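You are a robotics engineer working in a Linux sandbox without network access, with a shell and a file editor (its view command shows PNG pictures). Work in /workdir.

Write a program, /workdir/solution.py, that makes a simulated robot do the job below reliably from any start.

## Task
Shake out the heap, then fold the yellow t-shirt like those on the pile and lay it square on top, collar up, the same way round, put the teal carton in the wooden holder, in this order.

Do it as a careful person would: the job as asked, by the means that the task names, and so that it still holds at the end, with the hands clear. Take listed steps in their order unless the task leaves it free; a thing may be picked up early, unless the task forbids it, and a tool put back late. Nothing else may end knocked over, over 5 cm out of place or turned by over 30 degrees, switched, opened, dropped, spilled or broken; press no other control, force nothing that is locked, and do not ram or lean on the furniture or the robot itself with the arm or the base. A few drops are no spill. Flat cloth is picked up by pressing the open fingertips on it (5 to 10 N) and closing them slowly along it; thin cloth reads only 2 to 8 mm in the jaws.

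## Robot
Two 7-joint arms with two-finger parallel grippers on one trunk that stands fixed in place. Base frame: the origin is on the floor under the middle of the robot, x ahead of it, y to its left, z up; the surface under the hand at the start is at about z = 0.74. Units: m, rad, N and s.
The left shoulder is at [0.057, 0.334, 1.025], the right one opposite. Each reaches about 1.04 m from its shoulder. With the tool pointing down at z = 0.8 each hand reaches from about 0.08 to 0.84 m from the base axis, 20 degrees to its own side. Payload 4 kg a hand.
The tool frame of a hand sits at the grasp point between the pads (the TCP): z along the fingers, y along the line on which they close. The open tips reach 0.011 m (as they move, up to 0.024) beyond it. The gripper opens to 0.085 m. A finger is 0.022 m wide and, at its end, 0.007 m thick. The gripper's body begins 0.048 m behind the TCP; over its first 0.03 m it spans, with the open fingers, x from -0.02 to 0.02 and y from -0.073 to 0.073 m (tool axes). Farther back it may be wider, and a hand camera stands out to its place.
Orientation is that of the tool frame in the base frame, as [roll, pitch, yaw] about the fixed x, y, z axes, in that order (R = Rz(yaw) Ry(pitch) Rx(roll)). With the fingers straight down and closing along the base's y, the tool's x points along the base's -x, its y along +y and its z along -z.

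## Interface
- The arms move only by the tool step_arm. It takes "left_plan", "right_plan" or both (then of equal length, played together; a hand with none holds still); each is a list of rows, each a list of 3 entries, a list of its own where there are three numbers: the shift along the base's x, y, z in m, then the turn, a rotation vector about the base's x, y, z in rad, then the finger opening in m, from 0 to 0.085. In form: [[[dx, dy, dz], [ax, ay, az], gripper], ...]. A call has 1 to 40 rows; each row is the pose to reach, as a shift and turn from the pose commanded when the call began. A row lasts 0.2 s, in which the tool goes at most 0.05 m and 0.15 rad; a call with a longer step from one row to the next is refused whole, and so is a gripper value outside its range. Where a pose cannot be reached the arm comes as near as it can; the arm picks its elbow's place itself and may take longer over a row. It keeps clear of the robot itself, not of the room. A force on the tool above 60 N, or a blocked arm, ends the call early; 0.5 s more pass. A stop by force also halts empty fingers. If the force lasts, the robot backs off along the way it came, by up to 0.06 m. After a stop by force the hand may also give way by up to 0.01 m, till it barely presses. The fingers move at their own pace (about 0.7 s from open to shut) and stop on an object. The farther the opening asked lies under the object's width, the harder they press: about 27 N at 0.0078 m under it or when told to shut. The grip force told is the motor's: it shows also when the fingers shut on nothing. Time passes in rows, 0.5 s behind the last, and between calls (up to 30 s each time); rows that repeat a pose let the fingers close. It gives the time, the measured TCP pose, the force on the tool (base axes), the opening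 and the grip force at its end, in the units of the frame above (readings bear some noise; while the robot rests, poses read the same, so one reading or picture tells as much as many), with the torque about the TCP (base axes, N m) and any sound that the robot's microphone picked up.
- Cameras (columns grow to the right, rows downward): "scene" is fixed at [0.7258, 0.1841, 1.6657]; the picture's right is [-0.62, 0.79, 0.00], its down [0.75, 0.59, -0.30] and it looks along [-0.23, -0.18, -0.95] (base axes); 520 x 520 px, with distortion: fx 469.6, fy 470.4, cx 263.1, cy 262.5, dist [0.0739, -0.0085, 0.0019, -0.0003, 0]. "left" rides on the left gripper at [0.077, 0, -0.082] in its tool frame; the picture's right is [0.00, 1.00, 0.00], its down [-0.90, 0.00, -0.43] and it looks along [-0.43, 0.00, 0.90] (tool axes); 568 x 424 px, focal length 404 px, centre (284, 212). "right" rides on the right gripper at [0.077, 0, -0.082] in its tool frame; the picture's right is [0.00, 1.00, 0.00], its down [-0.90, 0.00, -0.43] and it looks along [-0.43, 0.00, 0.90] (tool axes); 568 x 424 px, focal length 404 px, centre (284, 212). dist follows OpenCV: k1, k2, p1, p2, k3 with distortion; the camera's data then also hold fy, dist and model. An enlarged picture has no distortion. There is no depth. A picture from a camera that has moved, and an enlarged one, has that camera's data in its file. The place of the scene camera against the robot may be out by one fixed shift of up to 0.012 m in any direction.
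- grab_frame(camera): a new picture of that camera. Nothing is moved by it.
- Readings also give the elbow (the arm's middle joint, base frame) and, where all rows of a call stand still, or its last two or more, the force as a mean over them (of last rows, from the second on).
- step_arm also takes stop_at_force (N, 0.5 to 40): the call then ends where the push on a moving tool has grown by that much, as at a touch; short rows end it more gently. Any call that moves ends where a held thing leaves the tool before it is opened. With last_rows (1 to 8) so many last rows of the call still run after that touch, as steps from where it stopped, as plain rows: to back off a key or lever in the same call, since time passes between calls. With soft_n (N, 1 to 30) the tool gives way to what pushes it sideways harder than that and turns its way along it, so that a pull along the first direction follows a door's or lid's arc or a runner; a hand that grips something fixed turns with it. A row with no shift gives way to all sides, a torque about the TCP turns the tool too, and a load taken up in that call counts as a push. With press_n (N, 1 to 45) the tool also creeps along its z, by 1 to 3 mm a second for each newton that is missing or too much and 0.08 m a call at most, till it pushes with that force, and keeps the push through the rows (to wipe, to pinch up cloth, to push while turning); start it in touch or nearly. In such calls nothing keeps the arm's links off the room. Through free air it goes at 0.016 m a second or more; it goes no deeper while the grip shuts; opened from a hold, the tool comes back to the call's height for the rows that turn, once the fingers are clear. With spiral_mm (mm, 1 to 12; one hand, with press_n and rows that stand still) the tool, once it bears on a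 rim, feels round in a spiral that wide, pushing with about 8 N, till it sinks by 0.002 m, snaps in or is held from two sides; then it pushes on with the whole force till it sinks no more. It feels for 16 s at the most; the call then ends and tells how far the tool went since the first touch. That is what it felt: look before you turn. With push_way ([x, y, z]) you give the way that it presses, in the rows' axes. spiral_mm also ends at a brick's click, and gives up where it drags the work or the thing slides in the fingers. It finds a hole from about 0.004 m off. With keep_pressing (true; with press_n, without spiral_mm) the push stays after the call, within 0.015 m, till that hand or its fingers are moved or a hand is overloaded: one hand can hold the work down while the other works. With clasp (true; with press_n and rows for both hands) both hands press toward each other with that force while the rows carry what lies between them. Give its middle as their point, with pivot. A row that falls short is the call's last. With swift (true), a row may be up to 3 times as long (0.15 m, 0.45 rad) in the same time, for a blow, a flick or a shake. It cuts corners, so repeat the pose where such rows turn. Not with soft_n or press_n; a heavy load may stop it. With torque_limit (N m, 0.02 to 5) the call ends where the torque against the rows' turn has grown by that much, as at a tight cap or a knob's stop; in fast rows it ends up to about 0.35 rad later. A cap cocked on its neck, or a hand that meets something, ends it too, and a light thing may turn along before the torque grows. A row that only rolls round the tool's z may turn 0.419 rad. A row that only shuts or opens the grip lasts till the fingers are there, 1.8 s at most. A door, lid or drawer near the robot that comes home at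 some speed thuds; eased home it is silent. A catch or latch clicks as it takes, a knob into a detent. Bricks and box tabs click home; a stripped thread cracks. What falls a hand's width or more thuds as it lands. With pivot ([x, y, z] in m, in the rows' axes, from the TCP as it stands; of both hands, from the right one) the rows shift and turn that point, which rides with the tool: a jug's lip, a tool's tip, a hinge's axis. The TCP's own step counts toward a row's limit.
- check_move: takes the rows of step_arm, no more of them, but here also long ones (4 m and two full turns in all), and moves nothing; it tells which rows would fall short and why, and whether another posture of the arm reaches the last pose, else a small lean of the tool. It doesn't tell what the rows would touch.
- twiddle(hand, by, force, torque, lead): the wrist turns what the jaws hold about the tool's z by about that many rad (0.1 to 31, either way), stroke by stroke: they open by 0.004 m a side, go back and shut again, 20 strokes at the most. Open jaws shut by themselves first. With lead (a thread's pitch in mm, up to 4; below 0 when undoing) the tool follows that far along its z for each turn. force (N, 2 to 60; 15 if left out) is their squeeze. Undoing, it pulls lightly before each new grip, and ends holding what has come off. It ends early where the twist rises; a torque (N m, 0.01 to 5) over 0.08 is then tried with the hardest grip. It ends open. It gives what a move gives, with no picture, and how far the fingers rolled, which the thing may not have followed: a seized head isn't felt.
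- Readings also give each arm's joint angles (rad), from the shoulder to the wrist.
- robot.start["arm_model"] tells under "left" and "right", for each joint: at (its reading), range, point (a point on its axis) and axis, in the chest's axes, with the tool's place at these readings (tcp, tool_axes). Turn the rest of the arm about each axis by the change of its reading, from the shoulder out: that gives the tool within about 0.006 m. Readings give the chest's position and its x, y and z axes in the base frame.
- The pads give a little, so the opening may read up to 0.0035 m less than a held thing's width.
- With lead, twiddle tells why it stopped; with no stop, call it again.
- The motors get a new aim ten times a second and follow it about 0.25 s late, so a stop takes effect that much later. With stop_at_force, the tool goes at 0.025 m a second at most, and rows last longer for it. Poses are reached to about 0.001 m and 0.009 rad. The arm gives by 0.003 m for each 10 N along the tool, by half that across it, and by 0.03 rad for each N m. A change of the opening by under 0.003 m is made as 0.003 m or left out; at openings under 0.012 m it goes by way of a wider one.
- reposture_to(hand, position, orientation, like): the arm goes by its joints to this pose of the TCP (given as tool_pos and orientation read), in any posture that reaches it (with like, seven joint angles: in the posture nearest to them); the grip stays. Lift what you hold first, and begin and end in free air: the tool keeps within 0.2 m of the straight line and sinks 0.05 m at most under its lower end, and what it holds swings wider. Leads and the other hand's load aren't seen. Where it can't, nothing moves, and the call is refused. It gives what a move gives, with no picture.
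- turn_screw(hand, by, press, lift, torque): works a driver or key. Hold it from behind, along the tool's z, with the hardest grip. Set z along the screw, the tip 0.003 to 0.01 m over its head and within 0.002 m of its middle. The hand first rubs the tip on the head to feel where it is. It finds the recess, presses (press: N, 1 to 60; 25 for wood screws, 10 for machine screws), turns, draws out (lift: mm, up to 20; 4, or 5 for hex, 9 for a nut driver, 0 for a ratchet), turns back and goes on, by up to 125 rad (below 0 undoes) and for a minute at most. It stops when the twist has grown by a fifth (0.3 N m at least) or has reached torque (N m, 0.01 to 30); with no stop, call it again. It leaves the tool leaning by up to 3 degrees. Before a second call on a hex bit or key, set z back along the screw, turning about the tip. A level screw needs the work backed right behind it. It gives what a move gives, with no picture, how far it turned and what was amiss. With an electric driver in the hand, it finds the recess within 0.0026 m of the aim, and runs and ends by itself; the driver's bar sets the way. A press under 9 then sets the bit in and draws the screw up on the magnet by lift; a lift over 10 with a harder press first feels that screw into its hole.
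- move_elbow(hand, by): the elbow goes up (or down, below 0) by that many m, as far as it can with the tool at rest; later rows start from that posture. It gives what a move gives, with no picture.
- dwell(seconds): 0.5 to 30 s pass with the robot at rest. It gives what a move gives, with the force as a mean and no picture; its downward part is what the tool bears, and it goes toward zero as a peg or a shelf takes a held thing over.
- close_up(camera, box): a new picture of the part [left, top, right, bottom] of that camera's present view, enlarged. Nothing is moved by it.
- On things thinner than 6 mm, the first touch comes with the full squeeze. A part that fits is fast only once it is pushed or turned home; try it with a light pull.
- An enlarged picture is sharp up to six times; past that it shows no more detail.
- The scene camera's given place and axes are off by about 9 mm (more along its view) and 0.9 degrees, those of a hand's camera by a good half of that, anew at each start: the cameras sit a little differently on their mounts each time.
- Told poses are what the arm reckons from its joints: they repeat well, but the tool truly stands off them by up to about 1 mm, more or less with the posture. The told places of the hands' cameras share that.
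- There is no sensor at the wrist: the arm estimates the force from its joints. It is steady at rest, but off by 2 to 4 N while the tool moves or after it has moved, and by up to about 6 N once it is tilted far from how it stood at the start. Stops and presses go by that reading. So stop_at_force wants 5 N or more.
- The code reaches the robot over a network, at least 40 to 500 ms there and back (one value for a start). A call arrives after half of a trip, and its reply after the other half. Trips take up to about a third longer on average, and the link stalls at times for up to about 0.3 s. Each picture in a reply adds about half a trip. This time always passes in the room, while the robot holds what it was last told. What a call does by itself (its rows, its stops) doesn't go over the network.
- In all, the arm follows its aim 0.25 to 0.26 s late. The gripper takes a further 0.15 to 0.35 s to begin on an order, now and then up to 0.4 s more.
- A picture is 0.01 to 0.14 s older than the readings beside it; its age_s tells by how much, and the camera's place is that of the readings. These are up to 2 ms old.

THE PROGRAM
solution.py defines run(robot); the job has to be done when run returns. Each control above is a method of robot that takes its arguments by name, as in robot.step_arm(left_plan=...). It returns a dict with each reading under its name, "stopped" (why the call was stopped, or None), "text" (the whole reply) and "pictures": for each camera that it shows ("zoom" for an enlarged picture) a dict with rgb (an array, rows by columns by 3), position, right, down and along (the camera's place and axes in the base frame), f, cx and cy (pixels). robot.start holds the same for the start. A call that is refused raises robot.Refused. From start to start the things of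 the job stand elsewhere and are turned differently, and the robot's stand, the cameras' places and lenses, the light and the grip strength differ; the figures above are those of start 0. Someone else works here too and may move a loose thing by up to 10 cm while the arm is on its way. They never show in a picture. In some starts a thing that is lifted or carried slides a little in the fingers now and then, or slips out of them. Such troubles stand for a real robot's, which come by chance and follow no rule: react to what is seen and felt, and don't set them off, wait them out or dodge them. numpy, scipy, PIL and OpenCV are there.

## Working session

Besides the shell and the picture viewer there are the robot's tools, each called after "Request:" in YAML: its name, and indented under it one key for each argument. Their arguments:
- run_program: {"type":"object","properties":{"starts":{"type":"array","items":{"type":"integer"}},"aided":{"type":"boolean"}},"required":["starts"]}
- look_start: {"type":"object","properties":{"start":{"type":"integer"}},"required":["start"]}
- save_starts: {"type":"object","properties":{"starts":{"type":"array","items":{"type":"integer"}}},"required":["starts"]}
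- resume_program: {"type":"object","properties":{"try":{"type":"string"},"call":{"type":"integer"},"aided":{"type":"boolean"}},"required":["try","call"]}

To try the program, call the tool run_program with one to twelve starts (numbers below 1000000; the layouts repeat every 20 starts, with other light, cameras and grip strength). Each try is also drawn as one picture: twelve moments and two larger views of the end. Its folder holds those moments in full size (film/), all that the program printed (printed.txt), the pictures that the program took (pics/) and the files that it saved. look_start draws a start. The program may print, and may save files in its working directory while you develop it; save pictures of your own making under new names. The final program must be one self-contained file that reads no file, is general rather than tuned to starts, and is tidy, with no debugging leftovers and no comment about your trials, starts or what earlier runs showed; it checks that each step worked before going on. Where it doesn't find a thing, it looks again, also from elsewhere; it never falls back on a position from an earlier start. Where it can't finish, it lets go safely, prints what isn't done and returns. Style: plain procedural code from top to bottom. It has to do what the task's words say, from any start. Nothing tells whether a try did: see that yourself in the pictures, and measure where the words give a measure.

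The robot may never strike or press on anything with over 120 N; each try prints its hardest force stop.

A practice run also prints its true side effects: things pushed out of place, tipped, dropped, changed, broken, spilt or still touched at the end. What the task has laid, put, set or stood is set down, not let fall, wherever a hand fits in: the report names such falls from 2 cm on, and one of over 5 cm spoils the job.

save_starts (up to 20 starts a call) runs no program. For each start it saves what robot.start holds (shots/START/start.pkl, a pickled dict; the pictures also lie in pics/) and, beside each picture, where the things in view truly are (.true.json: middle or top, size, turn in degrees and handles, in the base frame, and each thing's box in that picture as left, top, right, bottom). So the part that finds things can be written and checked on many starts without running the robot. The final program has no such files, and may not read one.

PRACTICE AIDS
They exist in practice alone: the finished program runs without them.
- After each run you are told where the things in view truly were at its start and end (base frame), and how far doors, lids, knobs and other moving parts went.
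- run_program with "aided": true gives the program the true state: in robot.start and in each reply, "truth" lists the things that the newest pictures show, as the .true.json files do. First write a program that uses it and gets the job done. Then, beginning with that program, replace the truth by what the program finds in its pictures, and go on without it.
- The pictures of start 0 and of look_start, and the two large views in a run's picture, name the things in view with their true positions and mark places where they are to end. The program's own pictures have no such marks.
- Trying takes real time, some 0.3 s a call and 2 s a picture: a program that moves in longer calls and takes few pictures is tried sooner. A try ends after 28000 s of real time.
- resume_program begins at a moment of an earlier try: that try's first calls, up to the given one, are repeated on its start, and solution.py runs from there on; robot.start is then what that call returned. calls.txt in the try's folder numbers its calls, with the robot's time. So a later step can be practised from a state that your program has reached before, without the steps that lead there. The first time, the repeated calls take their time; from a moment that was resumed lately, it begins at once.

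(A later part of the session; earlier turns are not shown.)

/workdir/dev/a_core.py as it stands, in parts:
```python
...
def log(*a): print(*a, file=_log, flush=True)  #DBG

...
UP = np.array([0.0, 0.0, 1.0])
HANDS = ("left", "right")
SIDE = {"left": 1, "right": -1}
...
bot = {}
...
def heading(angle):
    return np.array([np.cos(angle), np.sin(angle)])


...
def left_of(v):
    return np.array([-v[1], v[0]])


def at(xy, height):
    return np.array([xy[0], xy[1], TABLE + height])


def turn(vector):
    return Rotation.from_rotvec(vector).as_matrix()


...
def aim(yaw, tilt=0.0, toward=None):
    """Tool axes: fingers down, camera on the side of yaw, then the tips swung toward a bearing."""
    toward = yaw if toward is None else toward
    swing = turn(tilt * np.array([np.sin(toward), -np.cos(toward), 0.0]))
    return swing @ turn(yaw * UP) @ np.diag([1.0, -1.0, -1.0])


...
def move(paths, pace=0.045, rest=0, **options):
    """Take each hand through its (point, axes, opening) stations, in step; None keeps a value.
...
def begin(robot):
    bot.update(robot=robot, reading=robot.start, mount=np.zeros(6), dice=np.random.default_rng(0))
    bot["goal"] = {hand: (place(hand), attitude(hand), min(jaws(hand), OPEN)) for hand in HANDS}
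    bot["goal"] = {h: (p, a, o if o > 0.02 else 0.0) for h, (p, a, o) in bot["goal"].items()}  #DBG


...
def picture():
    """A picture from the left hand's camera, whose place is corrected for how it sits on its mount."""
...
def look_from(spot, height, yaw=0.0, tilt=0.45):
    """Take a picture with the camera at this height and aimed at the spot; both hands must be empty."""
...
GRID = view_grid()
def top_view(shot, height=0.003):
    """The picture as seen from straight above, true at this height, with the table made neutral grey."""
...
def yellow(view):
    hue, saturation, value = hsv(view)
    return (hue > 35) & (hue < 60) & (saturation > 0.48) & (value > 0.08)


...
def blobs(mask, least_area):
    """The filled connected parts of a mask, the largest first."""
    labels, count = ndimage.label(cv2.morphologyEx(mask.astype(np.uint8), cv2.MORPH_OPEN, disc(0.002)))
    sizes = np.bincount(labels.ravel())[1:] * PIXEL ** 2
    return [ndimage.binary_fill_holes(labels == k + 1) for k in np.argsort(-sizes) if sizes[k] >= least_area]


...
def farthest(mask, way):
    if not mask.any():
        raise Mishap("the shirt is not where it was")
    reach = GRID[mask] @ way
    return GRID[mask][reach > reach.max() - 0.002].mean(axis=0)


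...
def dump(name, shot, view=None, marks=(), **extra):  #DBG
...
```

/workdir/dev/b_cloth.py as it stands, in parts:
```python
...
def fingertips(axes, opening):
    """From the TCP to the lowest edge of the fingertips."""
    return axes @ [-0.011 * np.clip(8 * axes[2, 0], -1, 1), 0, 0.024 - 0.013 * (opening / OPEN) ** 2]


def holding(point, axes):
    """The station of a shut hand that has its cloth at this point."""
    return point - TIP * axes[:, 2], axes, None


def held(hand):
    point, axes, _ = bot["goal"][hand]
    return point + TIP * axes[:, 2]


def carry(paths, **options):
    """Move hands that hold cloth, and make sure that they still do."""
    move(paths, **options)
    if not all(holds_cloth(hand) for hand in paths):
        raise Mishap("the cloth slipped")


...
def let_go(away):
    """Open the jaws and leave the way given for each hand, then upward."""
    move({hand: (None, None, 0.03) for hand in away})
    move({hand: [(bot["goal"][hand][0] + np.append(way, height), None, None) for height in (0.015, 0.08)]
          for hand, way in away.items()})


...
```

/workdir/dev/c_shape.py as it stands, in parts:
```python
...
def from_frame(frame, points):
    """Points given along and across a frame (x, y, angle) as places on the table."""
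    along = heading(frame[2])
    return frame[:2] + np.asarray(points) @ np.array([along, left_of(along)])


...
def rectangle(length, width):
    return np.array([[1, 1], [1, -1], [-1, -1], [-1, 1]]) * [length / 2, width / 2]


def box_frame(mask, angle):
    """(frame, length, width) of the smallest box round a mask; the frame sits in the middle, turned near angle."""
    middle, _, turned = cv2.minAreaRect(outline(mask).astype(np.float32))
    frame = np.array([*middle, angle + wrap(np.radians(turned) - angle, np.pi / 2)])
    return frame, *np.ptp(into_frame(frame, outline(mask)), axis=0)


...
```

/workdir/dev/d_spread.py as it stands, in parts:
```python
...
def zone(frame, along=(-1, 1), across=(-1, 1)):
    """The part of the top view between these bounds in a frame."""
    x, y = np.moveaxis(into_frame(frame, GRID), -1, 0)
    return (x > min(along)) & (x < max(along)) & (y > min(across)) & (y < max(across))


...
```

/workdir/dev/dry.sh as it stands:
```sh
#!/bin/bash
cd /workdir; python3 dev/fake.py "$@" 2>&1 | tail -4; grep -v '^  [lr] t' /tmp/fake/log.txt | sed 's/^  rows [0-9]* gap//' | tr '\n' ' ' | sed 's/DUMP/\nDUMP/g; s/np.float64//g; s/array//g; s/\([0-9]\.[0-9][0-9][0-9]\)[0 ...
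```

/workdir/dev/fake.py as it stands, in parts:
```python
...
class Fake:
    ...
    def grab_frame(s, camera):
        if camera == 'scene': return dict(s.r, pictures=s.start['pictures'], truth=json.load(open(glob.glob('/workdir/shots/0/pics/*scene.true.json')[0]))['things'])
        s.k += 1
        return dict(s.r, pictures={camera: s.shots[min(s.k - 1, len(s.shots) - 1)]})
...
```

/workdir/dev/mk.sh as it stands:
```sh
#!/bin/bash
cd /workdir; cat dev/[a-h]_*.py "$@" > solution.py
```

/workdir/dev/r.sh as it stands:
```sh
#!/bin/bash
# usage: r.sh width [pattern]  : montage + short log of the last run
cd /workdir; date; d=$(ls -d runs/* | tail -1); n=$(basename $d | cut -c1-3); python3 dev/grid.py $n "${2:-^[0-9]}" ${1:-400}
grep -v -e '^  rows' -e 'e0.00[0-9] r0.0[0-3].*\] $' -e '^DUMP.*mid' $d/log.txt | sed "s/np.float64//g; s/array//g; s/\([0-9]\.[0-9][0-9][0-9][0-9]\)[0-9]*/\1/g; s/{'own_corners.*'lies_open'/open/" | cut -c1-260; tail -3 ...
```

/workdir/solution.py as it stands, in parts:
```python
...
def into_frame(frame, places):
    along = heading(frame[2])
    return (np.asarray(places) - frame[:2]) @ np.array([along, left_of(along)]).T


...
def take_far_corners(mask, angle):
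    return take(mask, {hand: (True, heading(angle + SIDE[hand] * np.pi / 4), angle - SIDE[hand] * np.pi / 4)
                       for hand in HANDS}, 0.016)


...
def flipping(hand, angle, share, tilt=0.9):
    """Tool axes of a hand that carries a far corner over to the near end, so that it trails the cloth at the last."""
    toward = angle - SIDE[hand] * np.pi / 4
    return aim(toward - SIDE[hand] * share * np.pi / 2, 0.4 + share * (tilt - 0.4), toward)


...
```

Request:
resume_program:
  try: "020_start4"
  call: 105
  aided: true

```text
start 4: the program ran to its end; ended at 324 s after 29 calls; force stops 0; side effects: none; picture: runs/022_start4/film.png
truly, at the start (base frame, m): yellow t-shirt middle [0.656, 0.073, 0.772], its own corners (two of the hem, then the upper outer ends) [[0.66, -0.006, 0.741], [0.651, 0.066, 0.741], [0.754, 0.123, 0.741], [0.579, 0.019, 0.741]], the middle of its top edge [0.678, 0.157, 0.745], 20% lying open; teal carton middle [0.562, 0.289, 0.763], turned -93.0 degrees; wooden holder top [0.706, 0.272, 0.753], turned -97.0 degrees; folded yellow t-shirt middle [0.651, 0.442, 0.78], turned -96.0 degrees; pile board middle [0.651, 0.401, 0.753], turned -97.0 degrees; folded yellow t-shirt middle [0.661, 0.439, 0.759], turned -98.0 degrees
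truly, at the end (base frame, m): yellow t-shirt middle [0.633, -0.053, 0.754], its own corners (two of the hem, then the upper outer ends) [[0.548, 0.0, 0.748], [0.54, -0.127, 0.757], [0.598, -0.036, 0.766], [0.622, -0.1, 0.758]], the middle of its top edge [0.525, -0.053, 0.742], 26% lying open; teal carton middle [0.562, 0.289, 0.763], turned -93.0 degrees; wooden holder top [0.706, 0.272, 0.753], turned -97.0 degrees
```

```bash
cd /workdir; bash dev/r.sh 500
```

```text
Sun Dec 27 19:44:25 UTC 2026
READY angle 0.07 body 0.990 misfit 0.0017 along -0.005 across -0.006 turn -0.03 beyond 0.020
DUMP 01_flat open: 0.93, 'top_z': 0.762}
POSES {'right': ((0.07), (0.6)), 'left': ((-0.66), (0.7))}
DUMP 02_side open: 0.72, 'top_z': 0.776}
POSES {'left': ((-0.23), (0.8)), 'right': ((0.5), (0.8))}
DUMP 03_side open: 0.47, 'top_z': 0.781}
STRIP (([ 0.727     , -0.046     ,  6.2831]), (0.4379), (0.1680))
  late [([-0.005, -0.001, -0.018]), ([-0.002,  0.001, -0.01 ])]
posture left 315.3 [-0.016, 0.274, 0.049, 1.602, -0.028, 1.115, 0.079]
posture right 321.0 [-0.044, 0.272, 0.016, 1.602, -0.017, 1.114, 0.063]
DUMP 04_folded open: 0.26, 'top_z': 0.786}
FOLDED (([ 0.6247, -0.0510, -0.0525]), (0.2195), (0.1998)) {'name': 'yellow t-shirt', 'centre': [0.633, -0.053, 0.754], 'corners': [[0.529, -0.129, 0.77], [0.719, -0.14, 0.757], [0.731, 0.032, 0.757], [0.535, 0.034, 0.764]], 'top_z': 0.786, 'own_corners': [[0.
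132 321.0 s reposture_to
```

View /workdir/view/m.jpg

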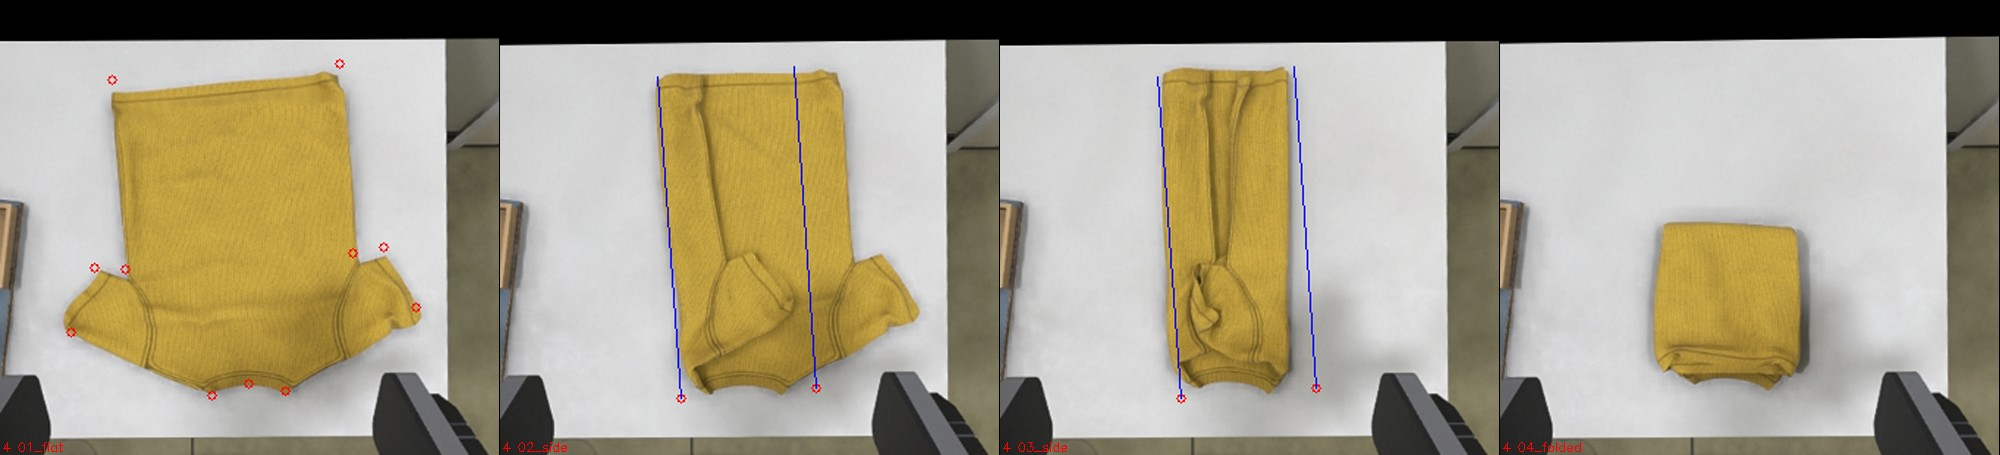

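```bash
cd /workdir; tail -3 runs/022_start4/calls.txt
cat > dev/e20.py <<'EOF'

def snap(name):
    r = bot['robot'].grab_frame(camera='scene')
    t = [t for t in r['truth'] if t['name'] == 'yellow t-shirt']
    log(name, [{k: t[0][k] for k in ('own_corners', 'neck', 'top_z', 'corners')}] if t else '')
    bot['n'] = bot.get('n', 0) + 1
    cv2.imwrite('%02d_%s.png' % (bot['n'], name), r['pictures']['scene']['rgb'][:, :, ::-1])

def run(robot):
    begin(robot)
    bot['mount'] = np.array([3, 2.1, -1.1, -1.1, 6, -1.9]) / 1000
    bot['pile'] = pile, length, width, top = np.array([0.651, 0.442, -0.1]), 0.222, 0.186, 0.051
    shot = picture()
    view = top_view(shot, 0.012)
    mask = blobs(yellow(view) & (GRID[..., 1] < 0.25), 0.01)[0]
    frame, length, width = box_frame(mask, 0.0)
    log(frame, length, width)
    OPENING, ROLL, INSET, PRESS, HALF = 0.05, 0.25, 0.018, 8, 0.066
    poses = {}
    for hand in HANDS:
        y = SIDE[hand] * HALF
        edge = farthest(mask & zone(frame, across=(y - 0.005, y + 0.005)), -heading(frame[2]))
        spot = edge + INSET * heading(frame[2])
        axes = turn(-ROLL * np.append(left_of(heading(frame[2])), 0)) @ aim(frame[2] + np.pi / 2, 0.5 if hand == 'right' else -0.1)
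        poses[hand] = at(spot, 0) - fingertips(axes, OPENING) + OPENING / 2 * np.sin(ROLL) * UP, axes
        log(hand, edge, poses[hand][0], axes[:, 2])
    move({h: [(poses[h][0] + o, poses[h][1], OPENING) for o in ([0, 0.05 * SIDE[h], 0.14], 0.07 * UP)] for h in HANDS}, pace=0.09)
    move({h: (poses[h][0] + 0.012 * UP, None, None) for h in HANDS}, pace=0.03)
    move({hand: [(None, None, OPENING), (None, None, OPENING), (None, None, 0.0)] for hand in poses}, press_n=PRESS, push_way=[0, 0, -1])
    snap('pinched')
    start = {h: held(h) for h in HANDS}
    carry({h: [holding(start[h] + [x, 0, z], poses[h][1]) for x, z in ((0.015, 0.06), (0.06, 0.14), (0.14, 0.2), (0.16, 0.3))] for h in HANDS}, pace=0.03)
    snap('lifted')
    half = np.linalg.norm(held("left") - held("right")) / 2
    end = 0.09
    def stations(path):
        out = {h: [] for h in HANDS}
        for along, height in path:
            pts = {h: at(from_frame(pile, [along, SIDE[h] * half]), height) for h in HANDS}
            out['left'].append(holding(pts['left'], aim(pile[2] + np.pi / 2, 0.1, -np.pi / 2)))
            out['right'].append(holding(pts['right'], aim(1.3, 0.7, 1.1)))
        return out
    carry(stations([(-0.11, top + 0.26)]), pace=0.03, rest=2)
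    snap('over')
    carry(stations([(-0.11, top + 0.19), (-0.07, top + 0.17), (0.02, top + 0.12), (0.075, top + 0.06), (end, top + 0.025)]), pace=0.02)
    snap('laid')
    let_go({'left': np.array([0.01, 0.02]), 'right': np.array([-0.01, -0.03])})
    shot = look_from((0.62, 0.42), 0.5)
    dump('pile', shot, top_view(shot, 0.07), [from_frame(pile, rectangle(0.229, 0.189)[[0, 1, 2, 3, 0]])], pile=1)
    log(bot['truth']['yellow t-shirt'])
EOF
bash dev/mk.sh dev/e20.py; bash dev/dry.sh runs/022_start4/04_folded.pkl | cut -c1-300; grep -c . /tmp/fake/log.txt; grep rows /tmp/fake/log.txt | tr '\n' ' '
```

```text
132 321.0 s reposture_to
133 323.6 s step_arm
134 323.9 s grab_frame
  File "/workdir/solution.py", line 1192, in run
    log(bot['truth']['yellow t-shirt'])
        ~~~~~~~~~~~~^^^^^^^^^^^^^^^^^^
KeyError: 'yellow t-shirt'
[ 0.62  -0.053  0.   ] 0.219 0.193 left [0.528 0.009] [0.540 0.002 0.765] [ 0.246 -0.099 -0.964 ] right [ 0.52  -0.116] [ 0.532 -0.115  0.767] [ 0.217   0.479 -0.850]  0.031  0.031  0.031 pinched [{'own_corners': [[0.722, 0.063, 0.741], [0.672, 0.043
DUMP 05_pile  
35
  rows 9 gap 0.031   rows 2 gap 0.031   rows 3 gap 0.031   rows 15 gap 0.031   rows 20 gap 0.035   rows 20 gap 0.055   rows 1 gap 0.074   rows 3 gap 0.074   rows 11 gap 0.126 
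```

Request:
resume_program:
  try: "022_start4"
  call: 134
  aided: true

```text
start 4: the program ran to its end; ended at 359 s after 15 calls; force stops 0; side effects: none; picture: runs/023_start4/film.png
truly, at the start (base frame, m): yellow t-shirt middle [0.656, 0.073, 0.772], its own corners (two of the hem, then the upper outer ends) [[0.66, -0.006, 0.741], [0.651, 0.066, 0.741], [0.754, 0.123, 0.741], [0.579, 0.019, 0.741]], the middle of its top edge [0.678, 0.157, 0.745], 20% lying open; teal carton middle [0.562, 0.289, 0.763], turned -93.0 degrees; wooden holder top [0.706, 0.272, 0.753], turned -97.0 degrees; folded yellow t-shirt middle [0.651, 0.442, 0.78], turned -96.0 degrees; pile board middle [0.651, 0.401, 0.753], turned -97.0 degrees; folded yellow t-shirt middle [0.661, 0.439, 0.759], turned -98.0 degrees
truly, at the end (base frame, m): yellow t-shirt middle [0.676, 0.441, 0.804], its own corners (two of the hem, then the upper outer ends) [[0.79, 0.472, 0.784], [0.736, 0.35, 0.815], [0.713, 0.454, 0.796], [0.661, 0.393, 0.803]], the middle of its top edge [0.729, 0.412, 0.819], 25% lying open; teal carton middle [0.562, 0.289, 0.763], turned -93.0 degrees; wooden holder top [0.706, 0.272, 0.753], turned -97.0 degrees; folded yellow t-shirt middle [0.651, 0.442, 0.78], turned -96.0 degrees; folded yellow t-shirt middle [0.661, 0.439, 0.759], turned -98.0 degrees; pile board middle [0.651, 0.401, 0.753], turned -97.0 degrees
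```

```bash
cd /workdir; bash dev/r.sh 400 | cut -c1-200 | head -1; grep -v '^  rows' $(ls -d runs/* | tail -1)/log.txt | cut -c1-420
```

```text
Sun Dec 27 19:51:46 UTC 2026
[ 0.6245237 -0.0505262 -0.0499593] 0.21583033606454705 0.19695401049290429
left [0.53333333 0.01666667] [0.54598044 0.00950338 0.76580956] [ 0.24087529 -0.11200212 -0.9640719 ]
right [ 0.517 -0.108] [ 0.52946073 -0.10831889  0.76787717] [ 0.24078831  0.46798483 -0.85030065]
  l t=328.0 w3 [0.546 0.01  0.837] e0.001 r0.00 0.0505 [-3.6, 0.4, 1.3] [0.8, 0.7, 0.3, 1.6, -0.3, 0.6, -1.8] 
  r t=328.0 w3 [ 0.529 -0.108  0.838] e0.000 r0.01 0.0505 [2.4, -1.8, 1.0] [-0.3, 0.8, -0.7, 2.0, 0.3, 0.2, 1.1] 
  l t=329.4 w3 [0.546 0.009 0.779] e0.001 r0.00 0.0505 [-1.2, -1.3, -0.1] [0.8, 0.8, 0.3, 1.7, -0.4, 0.5, -1.8] 
  r t=329.4 w3 [ 0.529 -0.108  0.779] e0.000 r0.01 0.0505 [1.3, 0.5, -0.3] [-0.2, 0.9, -0.6, 2.0, 0.3, 0.0, 1.1] 
  l t=335.6 w38 [0.549 0.008 0.772] e0.007 r0.01 0.0084 [1.6, 0.0, 7.5] [0.8, 0.8, 0.3, 1.7, -0.4, 0.4, -1.8] 
  r t=335.6 w38 [ 0.532 -0.107  0.771] e0.010 r0.02 0.0065 [2.4, 1.1, 7.7] [-0.2, 0.9, -0.6, 2.0, 0.3, 0.0, 1.2] 
pinched [{'own_corners': [[0.553, -0.001, 0.754], [0.534, -0.128, 0.751], [0.578, -0.034, 0.762], [0.613, -0.099, 0.756]], 'neck': [0.538, -0.058, 0.744], 'top_z': 0.777, 'corners': [[0.522, -0.127, 0.766], [0.708, -0.135, 0.763], [0.713, 0.035, 0.754], [0.553, 0.047, 0.757]]}]
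  l t=339.9 w23 [0.705 0.01  1.065] e0.006 r0.00 0.0081 [-1.2, 0.1, -1.2] [0.6, 0.8, 0.4, 0.6, -0.3, 1.4, -1.9] 
  r t=339.9 w23 [ 0.689 -0.108  1.065] e0.005 r0.01 0.0043 [3.3, -2.2, 1.1] [-0.2, 0.8, -0.9, 1.0, 0.2, 1.1, 1.2] 
lifted [{'own_corners': [[0.709, 0.0, 1.049], [0.688, -0.128, 1.037], [0.727, -0.034, 1.008], [0.697, -0.091, 0.956]], 'neck': [0.696, -0.058, 1.037], 'top_z': 1.071, 'corners': [[0.676, -0.122, 1.038], [0.735, -0.125, 0.906], [0.79, 0.028, 0.91], [0.709, 0.048, 1.05]]}]
  l t=346.0 w34 [0.543 0.509 1.068] e0.005 r0.01 0.0076 [-0.4, -1.3, -0.2] [-0.2, 0.5, 0.4, 1.1, -0.3, 1.6, -0.9] 
  r t=346.0 w34 [0.527 0.389 1.063] e0.004 r0.01 0.0043 [0.3, -0.3, -0.4] [0.9, 1.0, -0.4, 0.5, 0.4, 1.0, 0.2] 
over [{'own_corners': [[0.541, 0.5, 1.049], [0.52, 0.375, 1.032], [0.557, 0.468, 1.003], [0.538, 0.407, 0.954]], 'neck': [0.532, 0.441, 1.039], 'top_z': 1.074, 'corners': [[0.514, 0.367, 1.049], [0.568, 0.378, 0.901], [0.612, 0.534, 0.904], [0.546, 0.55, 1.043]]}]
  l t=351.3 w31 [0.742 0.488 0.835] e0.003 r0.00 0.0081 [-3.5, -0.3, 2.9] [-0.2, 1.2, 0.3, 0.5, -0.4, 1.5, -1.1] 
  r t=351.3 w31 [0.723 0.366 0.827] e0.003 r0.01 0.0043 [0.1, 1.5, 4.0] [0.7, 1.4, -0.5, 0.5, 0.4, 0.3, 0.4] 
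laid [{'own_corners': [[0.741, 0.48, 0.816], [0.715, 0.361, 0.804], [0.714, 0.454, 0.795], [0.663, 0.394, 0.803]], 'neck': [0.732, 0.421, 0.81], 'top_z': 0.84, 'corners': [[0.578, 0.375, 0.806], [0.733, 0.342, 0.793], [0.752, 0.531, 0.801], [0.615, 0.538, 0.802]]}]
  l t=353.2 w14 [0.742 0.488 0.833] e0.005 r0.00 0.03 [-1.3, -0.3, 0.0] [-0.2, 1.2, 0.3, 0.5, -0.4, 1.5, -1.1] 
  r t=353.2 w14 [0.726 0.364 0.826] e0.003 r0.01 0.0305 [1.4, 0.2, 4.0] [0.7, 1.4, -0.5, 0.5, 0.4, 0.3, 0.4] 
  l t=354.8 w11 [0.75  0.508 0.912] e0.005 r0.01 0.03 [-1.5, 0.3, 0.7] [-0.2, 1.1, 0.3, 0.5, -0.4, 1.5, -1.1] 
  r t=354.8 w11 [0.712 0.336 0.904] e0.005 r0.01 0.0305 [1.3, -0.2, 1.4] [0.6, 1.2, -0.4, 0.8, 0.4, 0.3, 0.4] 
  l t=358.0 w6 [0.58  0.421 1.13 ] e0.005 r0.01 0.0853 [-2.1, 0.1, -0.5] [-0.1, 0.2, 0.1, 1.5, -0.2, 1.0, 0.3] 
  r t=358.0 w6 [ 0.518 -0.351  1.027] e0.004 r0.00 0.0853 [0.2, -2.4, 0.7] [-0.1, 0.3, -0.0, 1.6, 0.0, 1.1, 0.0] 
DUMP 05_pile {'own_corners': [[0.79, 0.472, 0.784], [0.736, 0.35, 0.815], [0.713, 0.454, 0.796], [0.661, 0.393, 0.803]], 'neck': [0.729, 0.412, 0.819], 'lies_open': 0.25, 'top_z': 0.837}
{'name': 'yellow t-shirt', 'centre': [0.676, 0.441, 0.804], 'corners': [[0.575, 0.376, 0.809], [0.764, 0.337, 0.773], [0.793, 0.511, 0.767], [0.614, 0.538, 0.802]], 'top_z': 0.837, 'own_corners': [[0.79, 0.472, 0.784], [0.736, 0.35, 0.815], [0.713, 0.454, 0.796], [0.661, 0.393, 0.803]], 'lies_open': 0.25, 'neck': [0.729, 0.412, 0.819]}
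```

View /workdir/view/m.jpg

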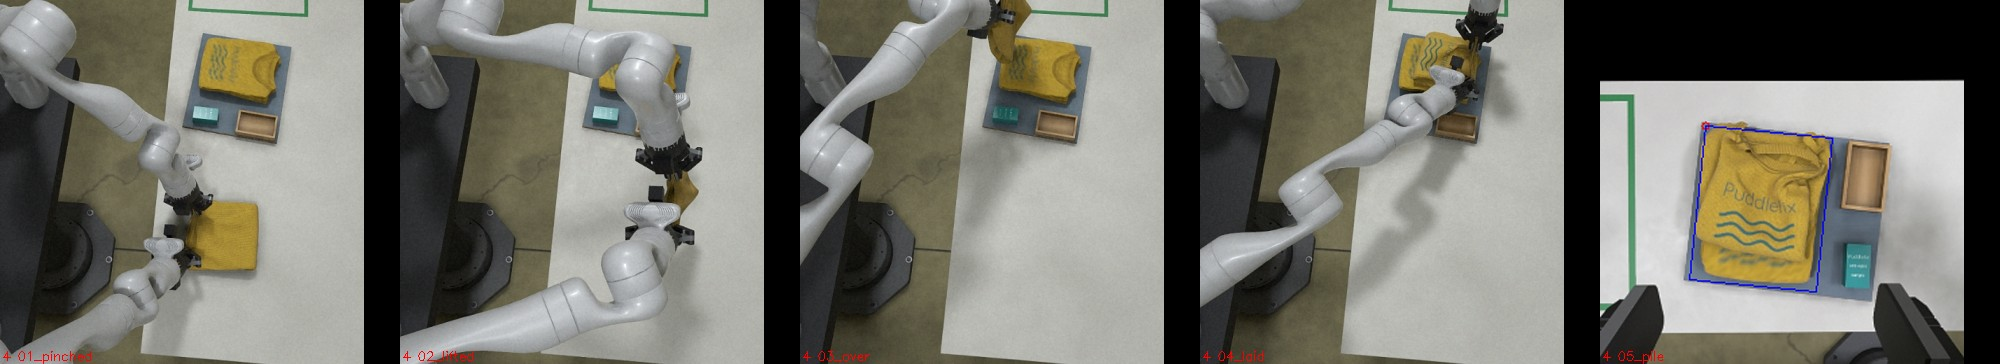

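```bash
cd /workdir; cat > dev/snap.py <<'EOF'

def snap(name):
    r = bot['robot'].grab_frame(camera='scene')
    t = [t for t in r['truth'] if t['name'] == 'yellow t-shirt']
    log(name, [t[0][k] for k in ('own_corners', 'neck', 'top_z')] if t else '')
    bot['n'] = bot.get('n', 0) + 1
    cv2.imwrite('%02d_%s.png' % (bot['n'], name), r['pictures']['scene']['rgb'][:300, 100:430, ::-1])

def result():
    pile = bot['pile'][0]
    shot = look_from((0.62, 0.42), 0.5)
    dump('pile', shot, top_view(shot, 0.07), [from_frame(pile, rectangle(0.229, 0.189)[[0, 1, 2, 3, 0]])], pile=1)
    t = bot['truth'].get('yellow t-shirt')
    if t: log('RESULT', {k: np.round(into_frame(pile, np.array(t[k])[..., :2]), 3).tolist() for k in ('corners', 'own_corners', 'neck')}, t['top_z'])
EOF
cat > dev/e21.py <<'EOF'

def run(robot):
    begin(robot)
    bot['mount'] = np.array([3, 2.1, -1.1, -1.1, 6, -1.9]) / 1000
    bot['pile'] = pile, length, width, top = np.array([0.651, 0.442, -0.1]), 0.222, 0.186, 0.051
    shot = picture()
    view = top_view(shot, 0.012)
    mask = blobs(yellow(view) & (GRID[..., 1] < 0.25), 0.01)[0]
    frame, length, _ = box_frame(mask, 0.0)
    take_far_corners(mask, frame[2])
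    half, end = np.linalg.norm(held("left") - held("right")) / 2, length / 2

    def stations(frame, path):
        return {hand: [holding(at(from_frame(frame, [along, SIDE[hand] * half]), height), flipping(hand, frame[2], share))
                       for along, height, share in path] for hand in HANDS}

    carry(stations(frame, [(end - 0.03, 0.06, 0.1), (end - 0.08, 0.15, 0.3), (end - 0.15, 0.21, 0.5)]), pace=0.03)
    snap('half')
    carry(stations(frame, [(end - 0.16, top + length + 0.03, 0.5)]), pace=0.03)
    snap('up')
    carry(stations(pile, [(end - 0.01, top + length + 0.03, 0.5)]), pace=0.03, rest=3)
    snap('over')
    carry(stations(pile, [(end - 0.01, top + length - 0.03, 0.5), (0, top + end + 0.01, 0.75),
                          (-end + 0.03, top + 0.045, 1), (-end + 0.01, top + 0.02, 1)]), pace=0.02)
    snap('laid')
    let_go({hand: 0.035 * heading(pile[2] + SIDE[hand] * 0.75 * np.pi) for hand in HANDS})
    result()
EOF
bash dev/mk.sh dev/snap.py dev/e21.py; python3 -m py_compile solution.py
```

```text
(no output)
```

Request:
resume_program:
  try: "022_start4"
  call: 134
  aided: true

```text
start 4: the program ran to its end; ended at 355 s after 16 calls; force stops 0; side effects: none; picture: runs/024_start4/film.png
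truly, at the start (base frame, m): yellow t-shirt middle [0.656, 0.073, 0.772], its own corners (two of the hem, then the upper outer ends) [[0.66, -0.006, 0.741], [0.651, 0.066, 0.741], [0.754, 0.123, 0.741], [0.579, 0.019, 0.741]], the middle of its top edge [0.678, 0.157, 0.745], 20% lying open; teal carton middle [0.562, 0.289, 0.763], turned -93.0 degrees; wooden holder top [0.706, 0.272, 0.753], turned -97.0 degrees; folded yellow t-shirt middle [0.651, 0.442, 0.78], turned -96.0 degrees; pile board middle [0.651, 0.401, 0.753], turned -97.0 degrees; folded yellow t-shirt middle [0.661, 0.439, 0.759], turned -98.0 degrees
truly, at the end (base frame, m): yellow t-shirt middle [0.645, 0.441, 0.8], its own corners (two of the hem, then the upper outer ends) [[0.724, 0.551, 0.751], [0.691, 0.312, 0.751], [0.704, 0.451, 0.796], [0.709, 0.417, 0.804]], the middle of its top edge [0.759, 0.422, 0.792], 32% lying open; teal carton middle [0.562, 0.289, 0.763], turned -93.0 degrees; wooden holder top [0.706, 0.272, 0.753], turned -97.0 degrees; folded yellow t-shirt middle [0.651, 0.442, 0.78], turned -96.0 degrees; folded yellow t-shirt middle [0.661, 0.439, 0.759], turned -98.0 degrees; pile board middle [0.651, 0.401, 0.753], turned -97.0 degrees
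```

```bash
cd /workdir; bash dev/r.sh 400
```

```text
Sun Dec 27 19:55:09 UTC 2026
half [[[0.582, 0.054, 0.766], [0.579, -0.166, 0.769], [0.563, -0.04, 0.815], [0.593, -0.087, 0.805]], [0.583, -0.061, 0.742], 0.954]
up [[[0.566, 0.057, 0.854], [0.571, -0.172, 0.858], [0.555, -0.043, 0.888], [0.587, -0.077, 0.882]], [0.602, -0.063, 0.821], 1.041]
over [[[0.746, 0.545, 0.854], [0.753, 0.321, 0.849], [0.736, 0.447, 0.883], [0.765, 0.413, 0.878]], [0.778, 0.418, 0.821], 1.039]
laid [[[0.724, 0.551, 0.751], [0.692, 0.313, 0.751], [0.704, 0.451, 0.796], [0.709, 0.417, 0.804]], [0.759, 0.423, 0.792], 0.823]
DUMP 05_pile open: 0.32, 'top_z': 0.828}
RESULT {'corners': [[-0.104, -0.082], [0.104, -0.098], [0.067, 0.119], [-0.096, 0.092]], 'own_corners': [[0.062, 0.116], [0.053, -0.125], [0.052, 0.014], [0.06, -0.019]], 'neck': [0.109, -0.009]} 0.828
148 350.2 s step_arm
```

View /workdir/view/m.jpg

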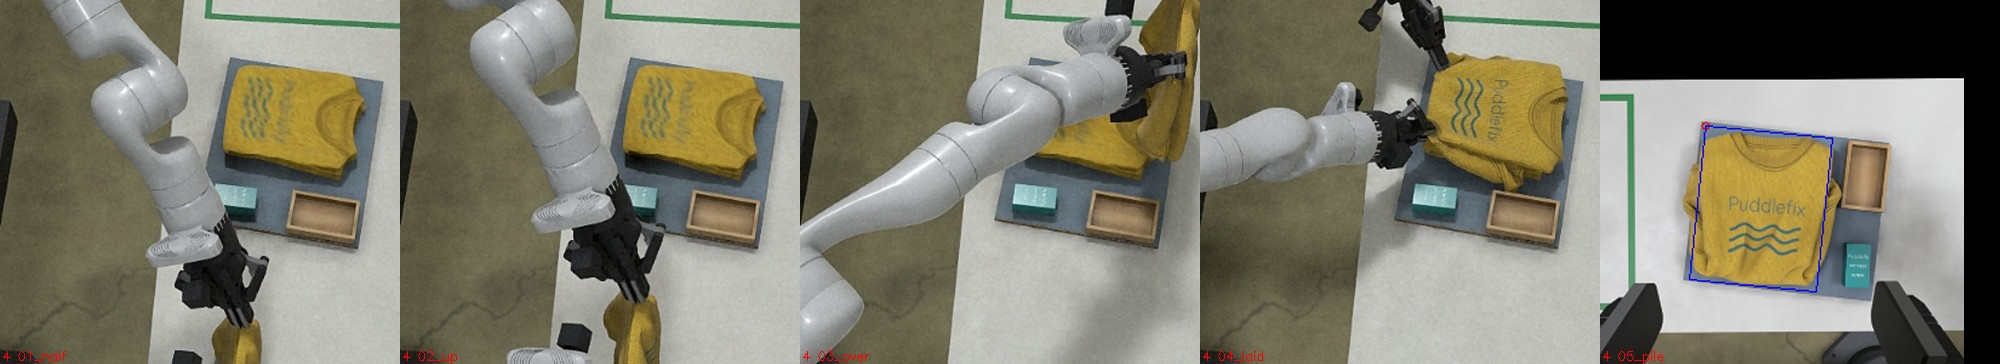

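```bash
cd /workdir; grep -v '^  ' runs/015_start4/log.txt | cut -c1-330; ls runs/015_start4; python3 dev/grid.py 015 '^[0-9]' 330; sed -n '/^def run/,$p' runs/015_start4/solution.py; grep -A22 '^def fold_hem' runs/015_start4/solution.py
```

```text
DUMP 01_look {'own_corners': [[0.885, 0.107, 0.752], [0.901, -0.186, 0.746], [0.6, -0.232, 0.741], [0.577, 0.12, 0.741]], 'neck': [0.49, -0.083, 0.743], 'lies_open': 0.9, 'top_z': 0.77}
DUMP 02_look {'own_corners': [[0.843, 0.101, 0.751], [0.901, -0.186, 0.745], [0.6, -0.232, 0.741], [0.596, -0.074, 0.762]], 'neck': [0.483, -0.088, 0.743], 'lies_open': 0.74, 'top_z': 0.775}
DUMP 03_look {'own_corners': [[0.841, 0.101, 0.752], [0.901, -0.186, 0.745], [0.6, -0.232, 0.741], [0.596, -0.074, 0.762]], 'neck': [0.483, -0.088, 0.743], 'lies_open': 0.73, 'top_z': 0.775}
DUMP 04_look {'own_corners': [[0.842, 0.101, 0.752], [0.876, -0.19, 0.744], [0.588, -0.113, 0.763], [0.593, -0.057, 0.755]], 'neck': [0.483, -0.084, 0.742], 'lies_open': 0.59, 'top_z': 0.783}
DUMP 05_look {'own_corners': [[0.842, 0.101, 0.752], [0.875, -0.19, 0.747], [0.588, -0.113, 0.763], [0.593, -0.057, 0.755]], 'neck': [0.483, -0.084, 0.742], 'lies_open': 0.59, 'top_z': 0.783}
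corners 0.32249999999999995 {'left': (array([0.84876717, 0.08565606]), array([0.70710678, 0.70710678]), np.float64(-0.7853981633974483)), 'right': (array([ 0.88667193, -0.17981479]), array([ 0.70710678, -0.70710678]), np.float64(0.7853981633974483))} [np.float64(-0.7853981633974492), np.float64(0.6353981633974475)]
DUMP 08_look {'own_corners': [[0.579, 0.09, 0.758], [0.557, -0.17, 0.759], [0.588, -0.113, 0.762], [0.596, -0.055, 0.755]], 'neck': [0.484, -0.083, 0.742], 'lies_open': 0.4, 'top_z': 0.781}
(array([ 0.61500001, -0.05000001,  0.        ]), np.float64(0.262), np.float64(0.28800000000000003))
corners 0.028499999999999692 {'left': (array([0.71478629, 0.04078629]), array([0.70710678, 0.70710678]), np.float64(-0.7853981633974483)), 'right': (array([ 0.71591706, -0.15360937]), array([ 0.70710678, -0.70710678]), np.float64(0.7853981633974483))} [np.float64(-0.6353981633974497), np.float64(0.7853981633974474)]
DUMP 14_look {'own_corners': [[0.642, 0.546, 0.751], [0.642, 0.351, 0.769], [0.676, 0.381, 0.793], [0.72, 0.453, 0.794]], 'neck': [0.766, 0.403, 0.787], 'lies_open': 0.41, 'top_z': 0.825}
01_look.pkl
01_look.png
02_look.pkl
02_look.png
03_look.pkl
03_look.png
04_look.pkl
04_look.png
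05_look.pkl
05_look.png
06_mid.pkl
06_mid.png
07_mid.pkl
07_mid.png
08_look.pkl
08_look.png
09_mid.pkl
09_mid.png
10_mid.pkl
10_mid.png
11_mid.pkl
11_mid.png
12_mid.pkl
12_mid.png
13_mid.pkl
13_mid.png
14_look.pkl
14_look.png
15_mid.pkl
15_mid.png
calls.txt
film
film.png
log.txt
pics
printed.txt
solution.py
def run(robot):
    begin(robot)
    pf = true_pile(robot)
    mask = look()
    frame, fit = fit_pattern(mask, [np.pi])
    mask = fold_sides(mask, frame, 0.0945)
    fold_hem(mask, 0.229)
    mask = look()
    log(box_frame(mask, 0))
    carry_to_pile(mask, pf, 0.051)
    see_pile(pf)
def fold_hem(mask, length):
    frame, whole, width = box_frame(mask, 0.0)
    pinch_far_corners(mask, frame[2], 0.014)
    scene()  #DBG
    paths = {}
    for hand in HANDS:
        start = held(hand)[:2]
        along, across = into_frame(frame, start)
        end = from_frame(frame, [2 * (length - whole / 2) - along + 0.012, across])
        paths[hand] = [holding(point, flipping(hand, frame[2], share, 0.8)) for share, point in arc(start, end, 0.36, 0.035, 9)]
    move(paths, pace=0.035)
    scene()  #DBG
    let_go({hand: 0.03 * heading(frame[2] + SIDE[hand] * 0.75 * np.pi) for hand in HANDS}, 0.03)


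def carry_to_pile(mask, pile, top):
    frame, length, width = box_frame(mask, 0.0)
    pinch_far_corners(mask, frame[2], 0.016)
    scene()  #DBG
    half = np.linalg.norm(held("left") - held("right")) / 2

    def stations(frame, path):
        return {hand: [holding(at(from_frame(frame, [along, SIDE[hand] * half]), height), flipping(hand, frame[2], share))
```

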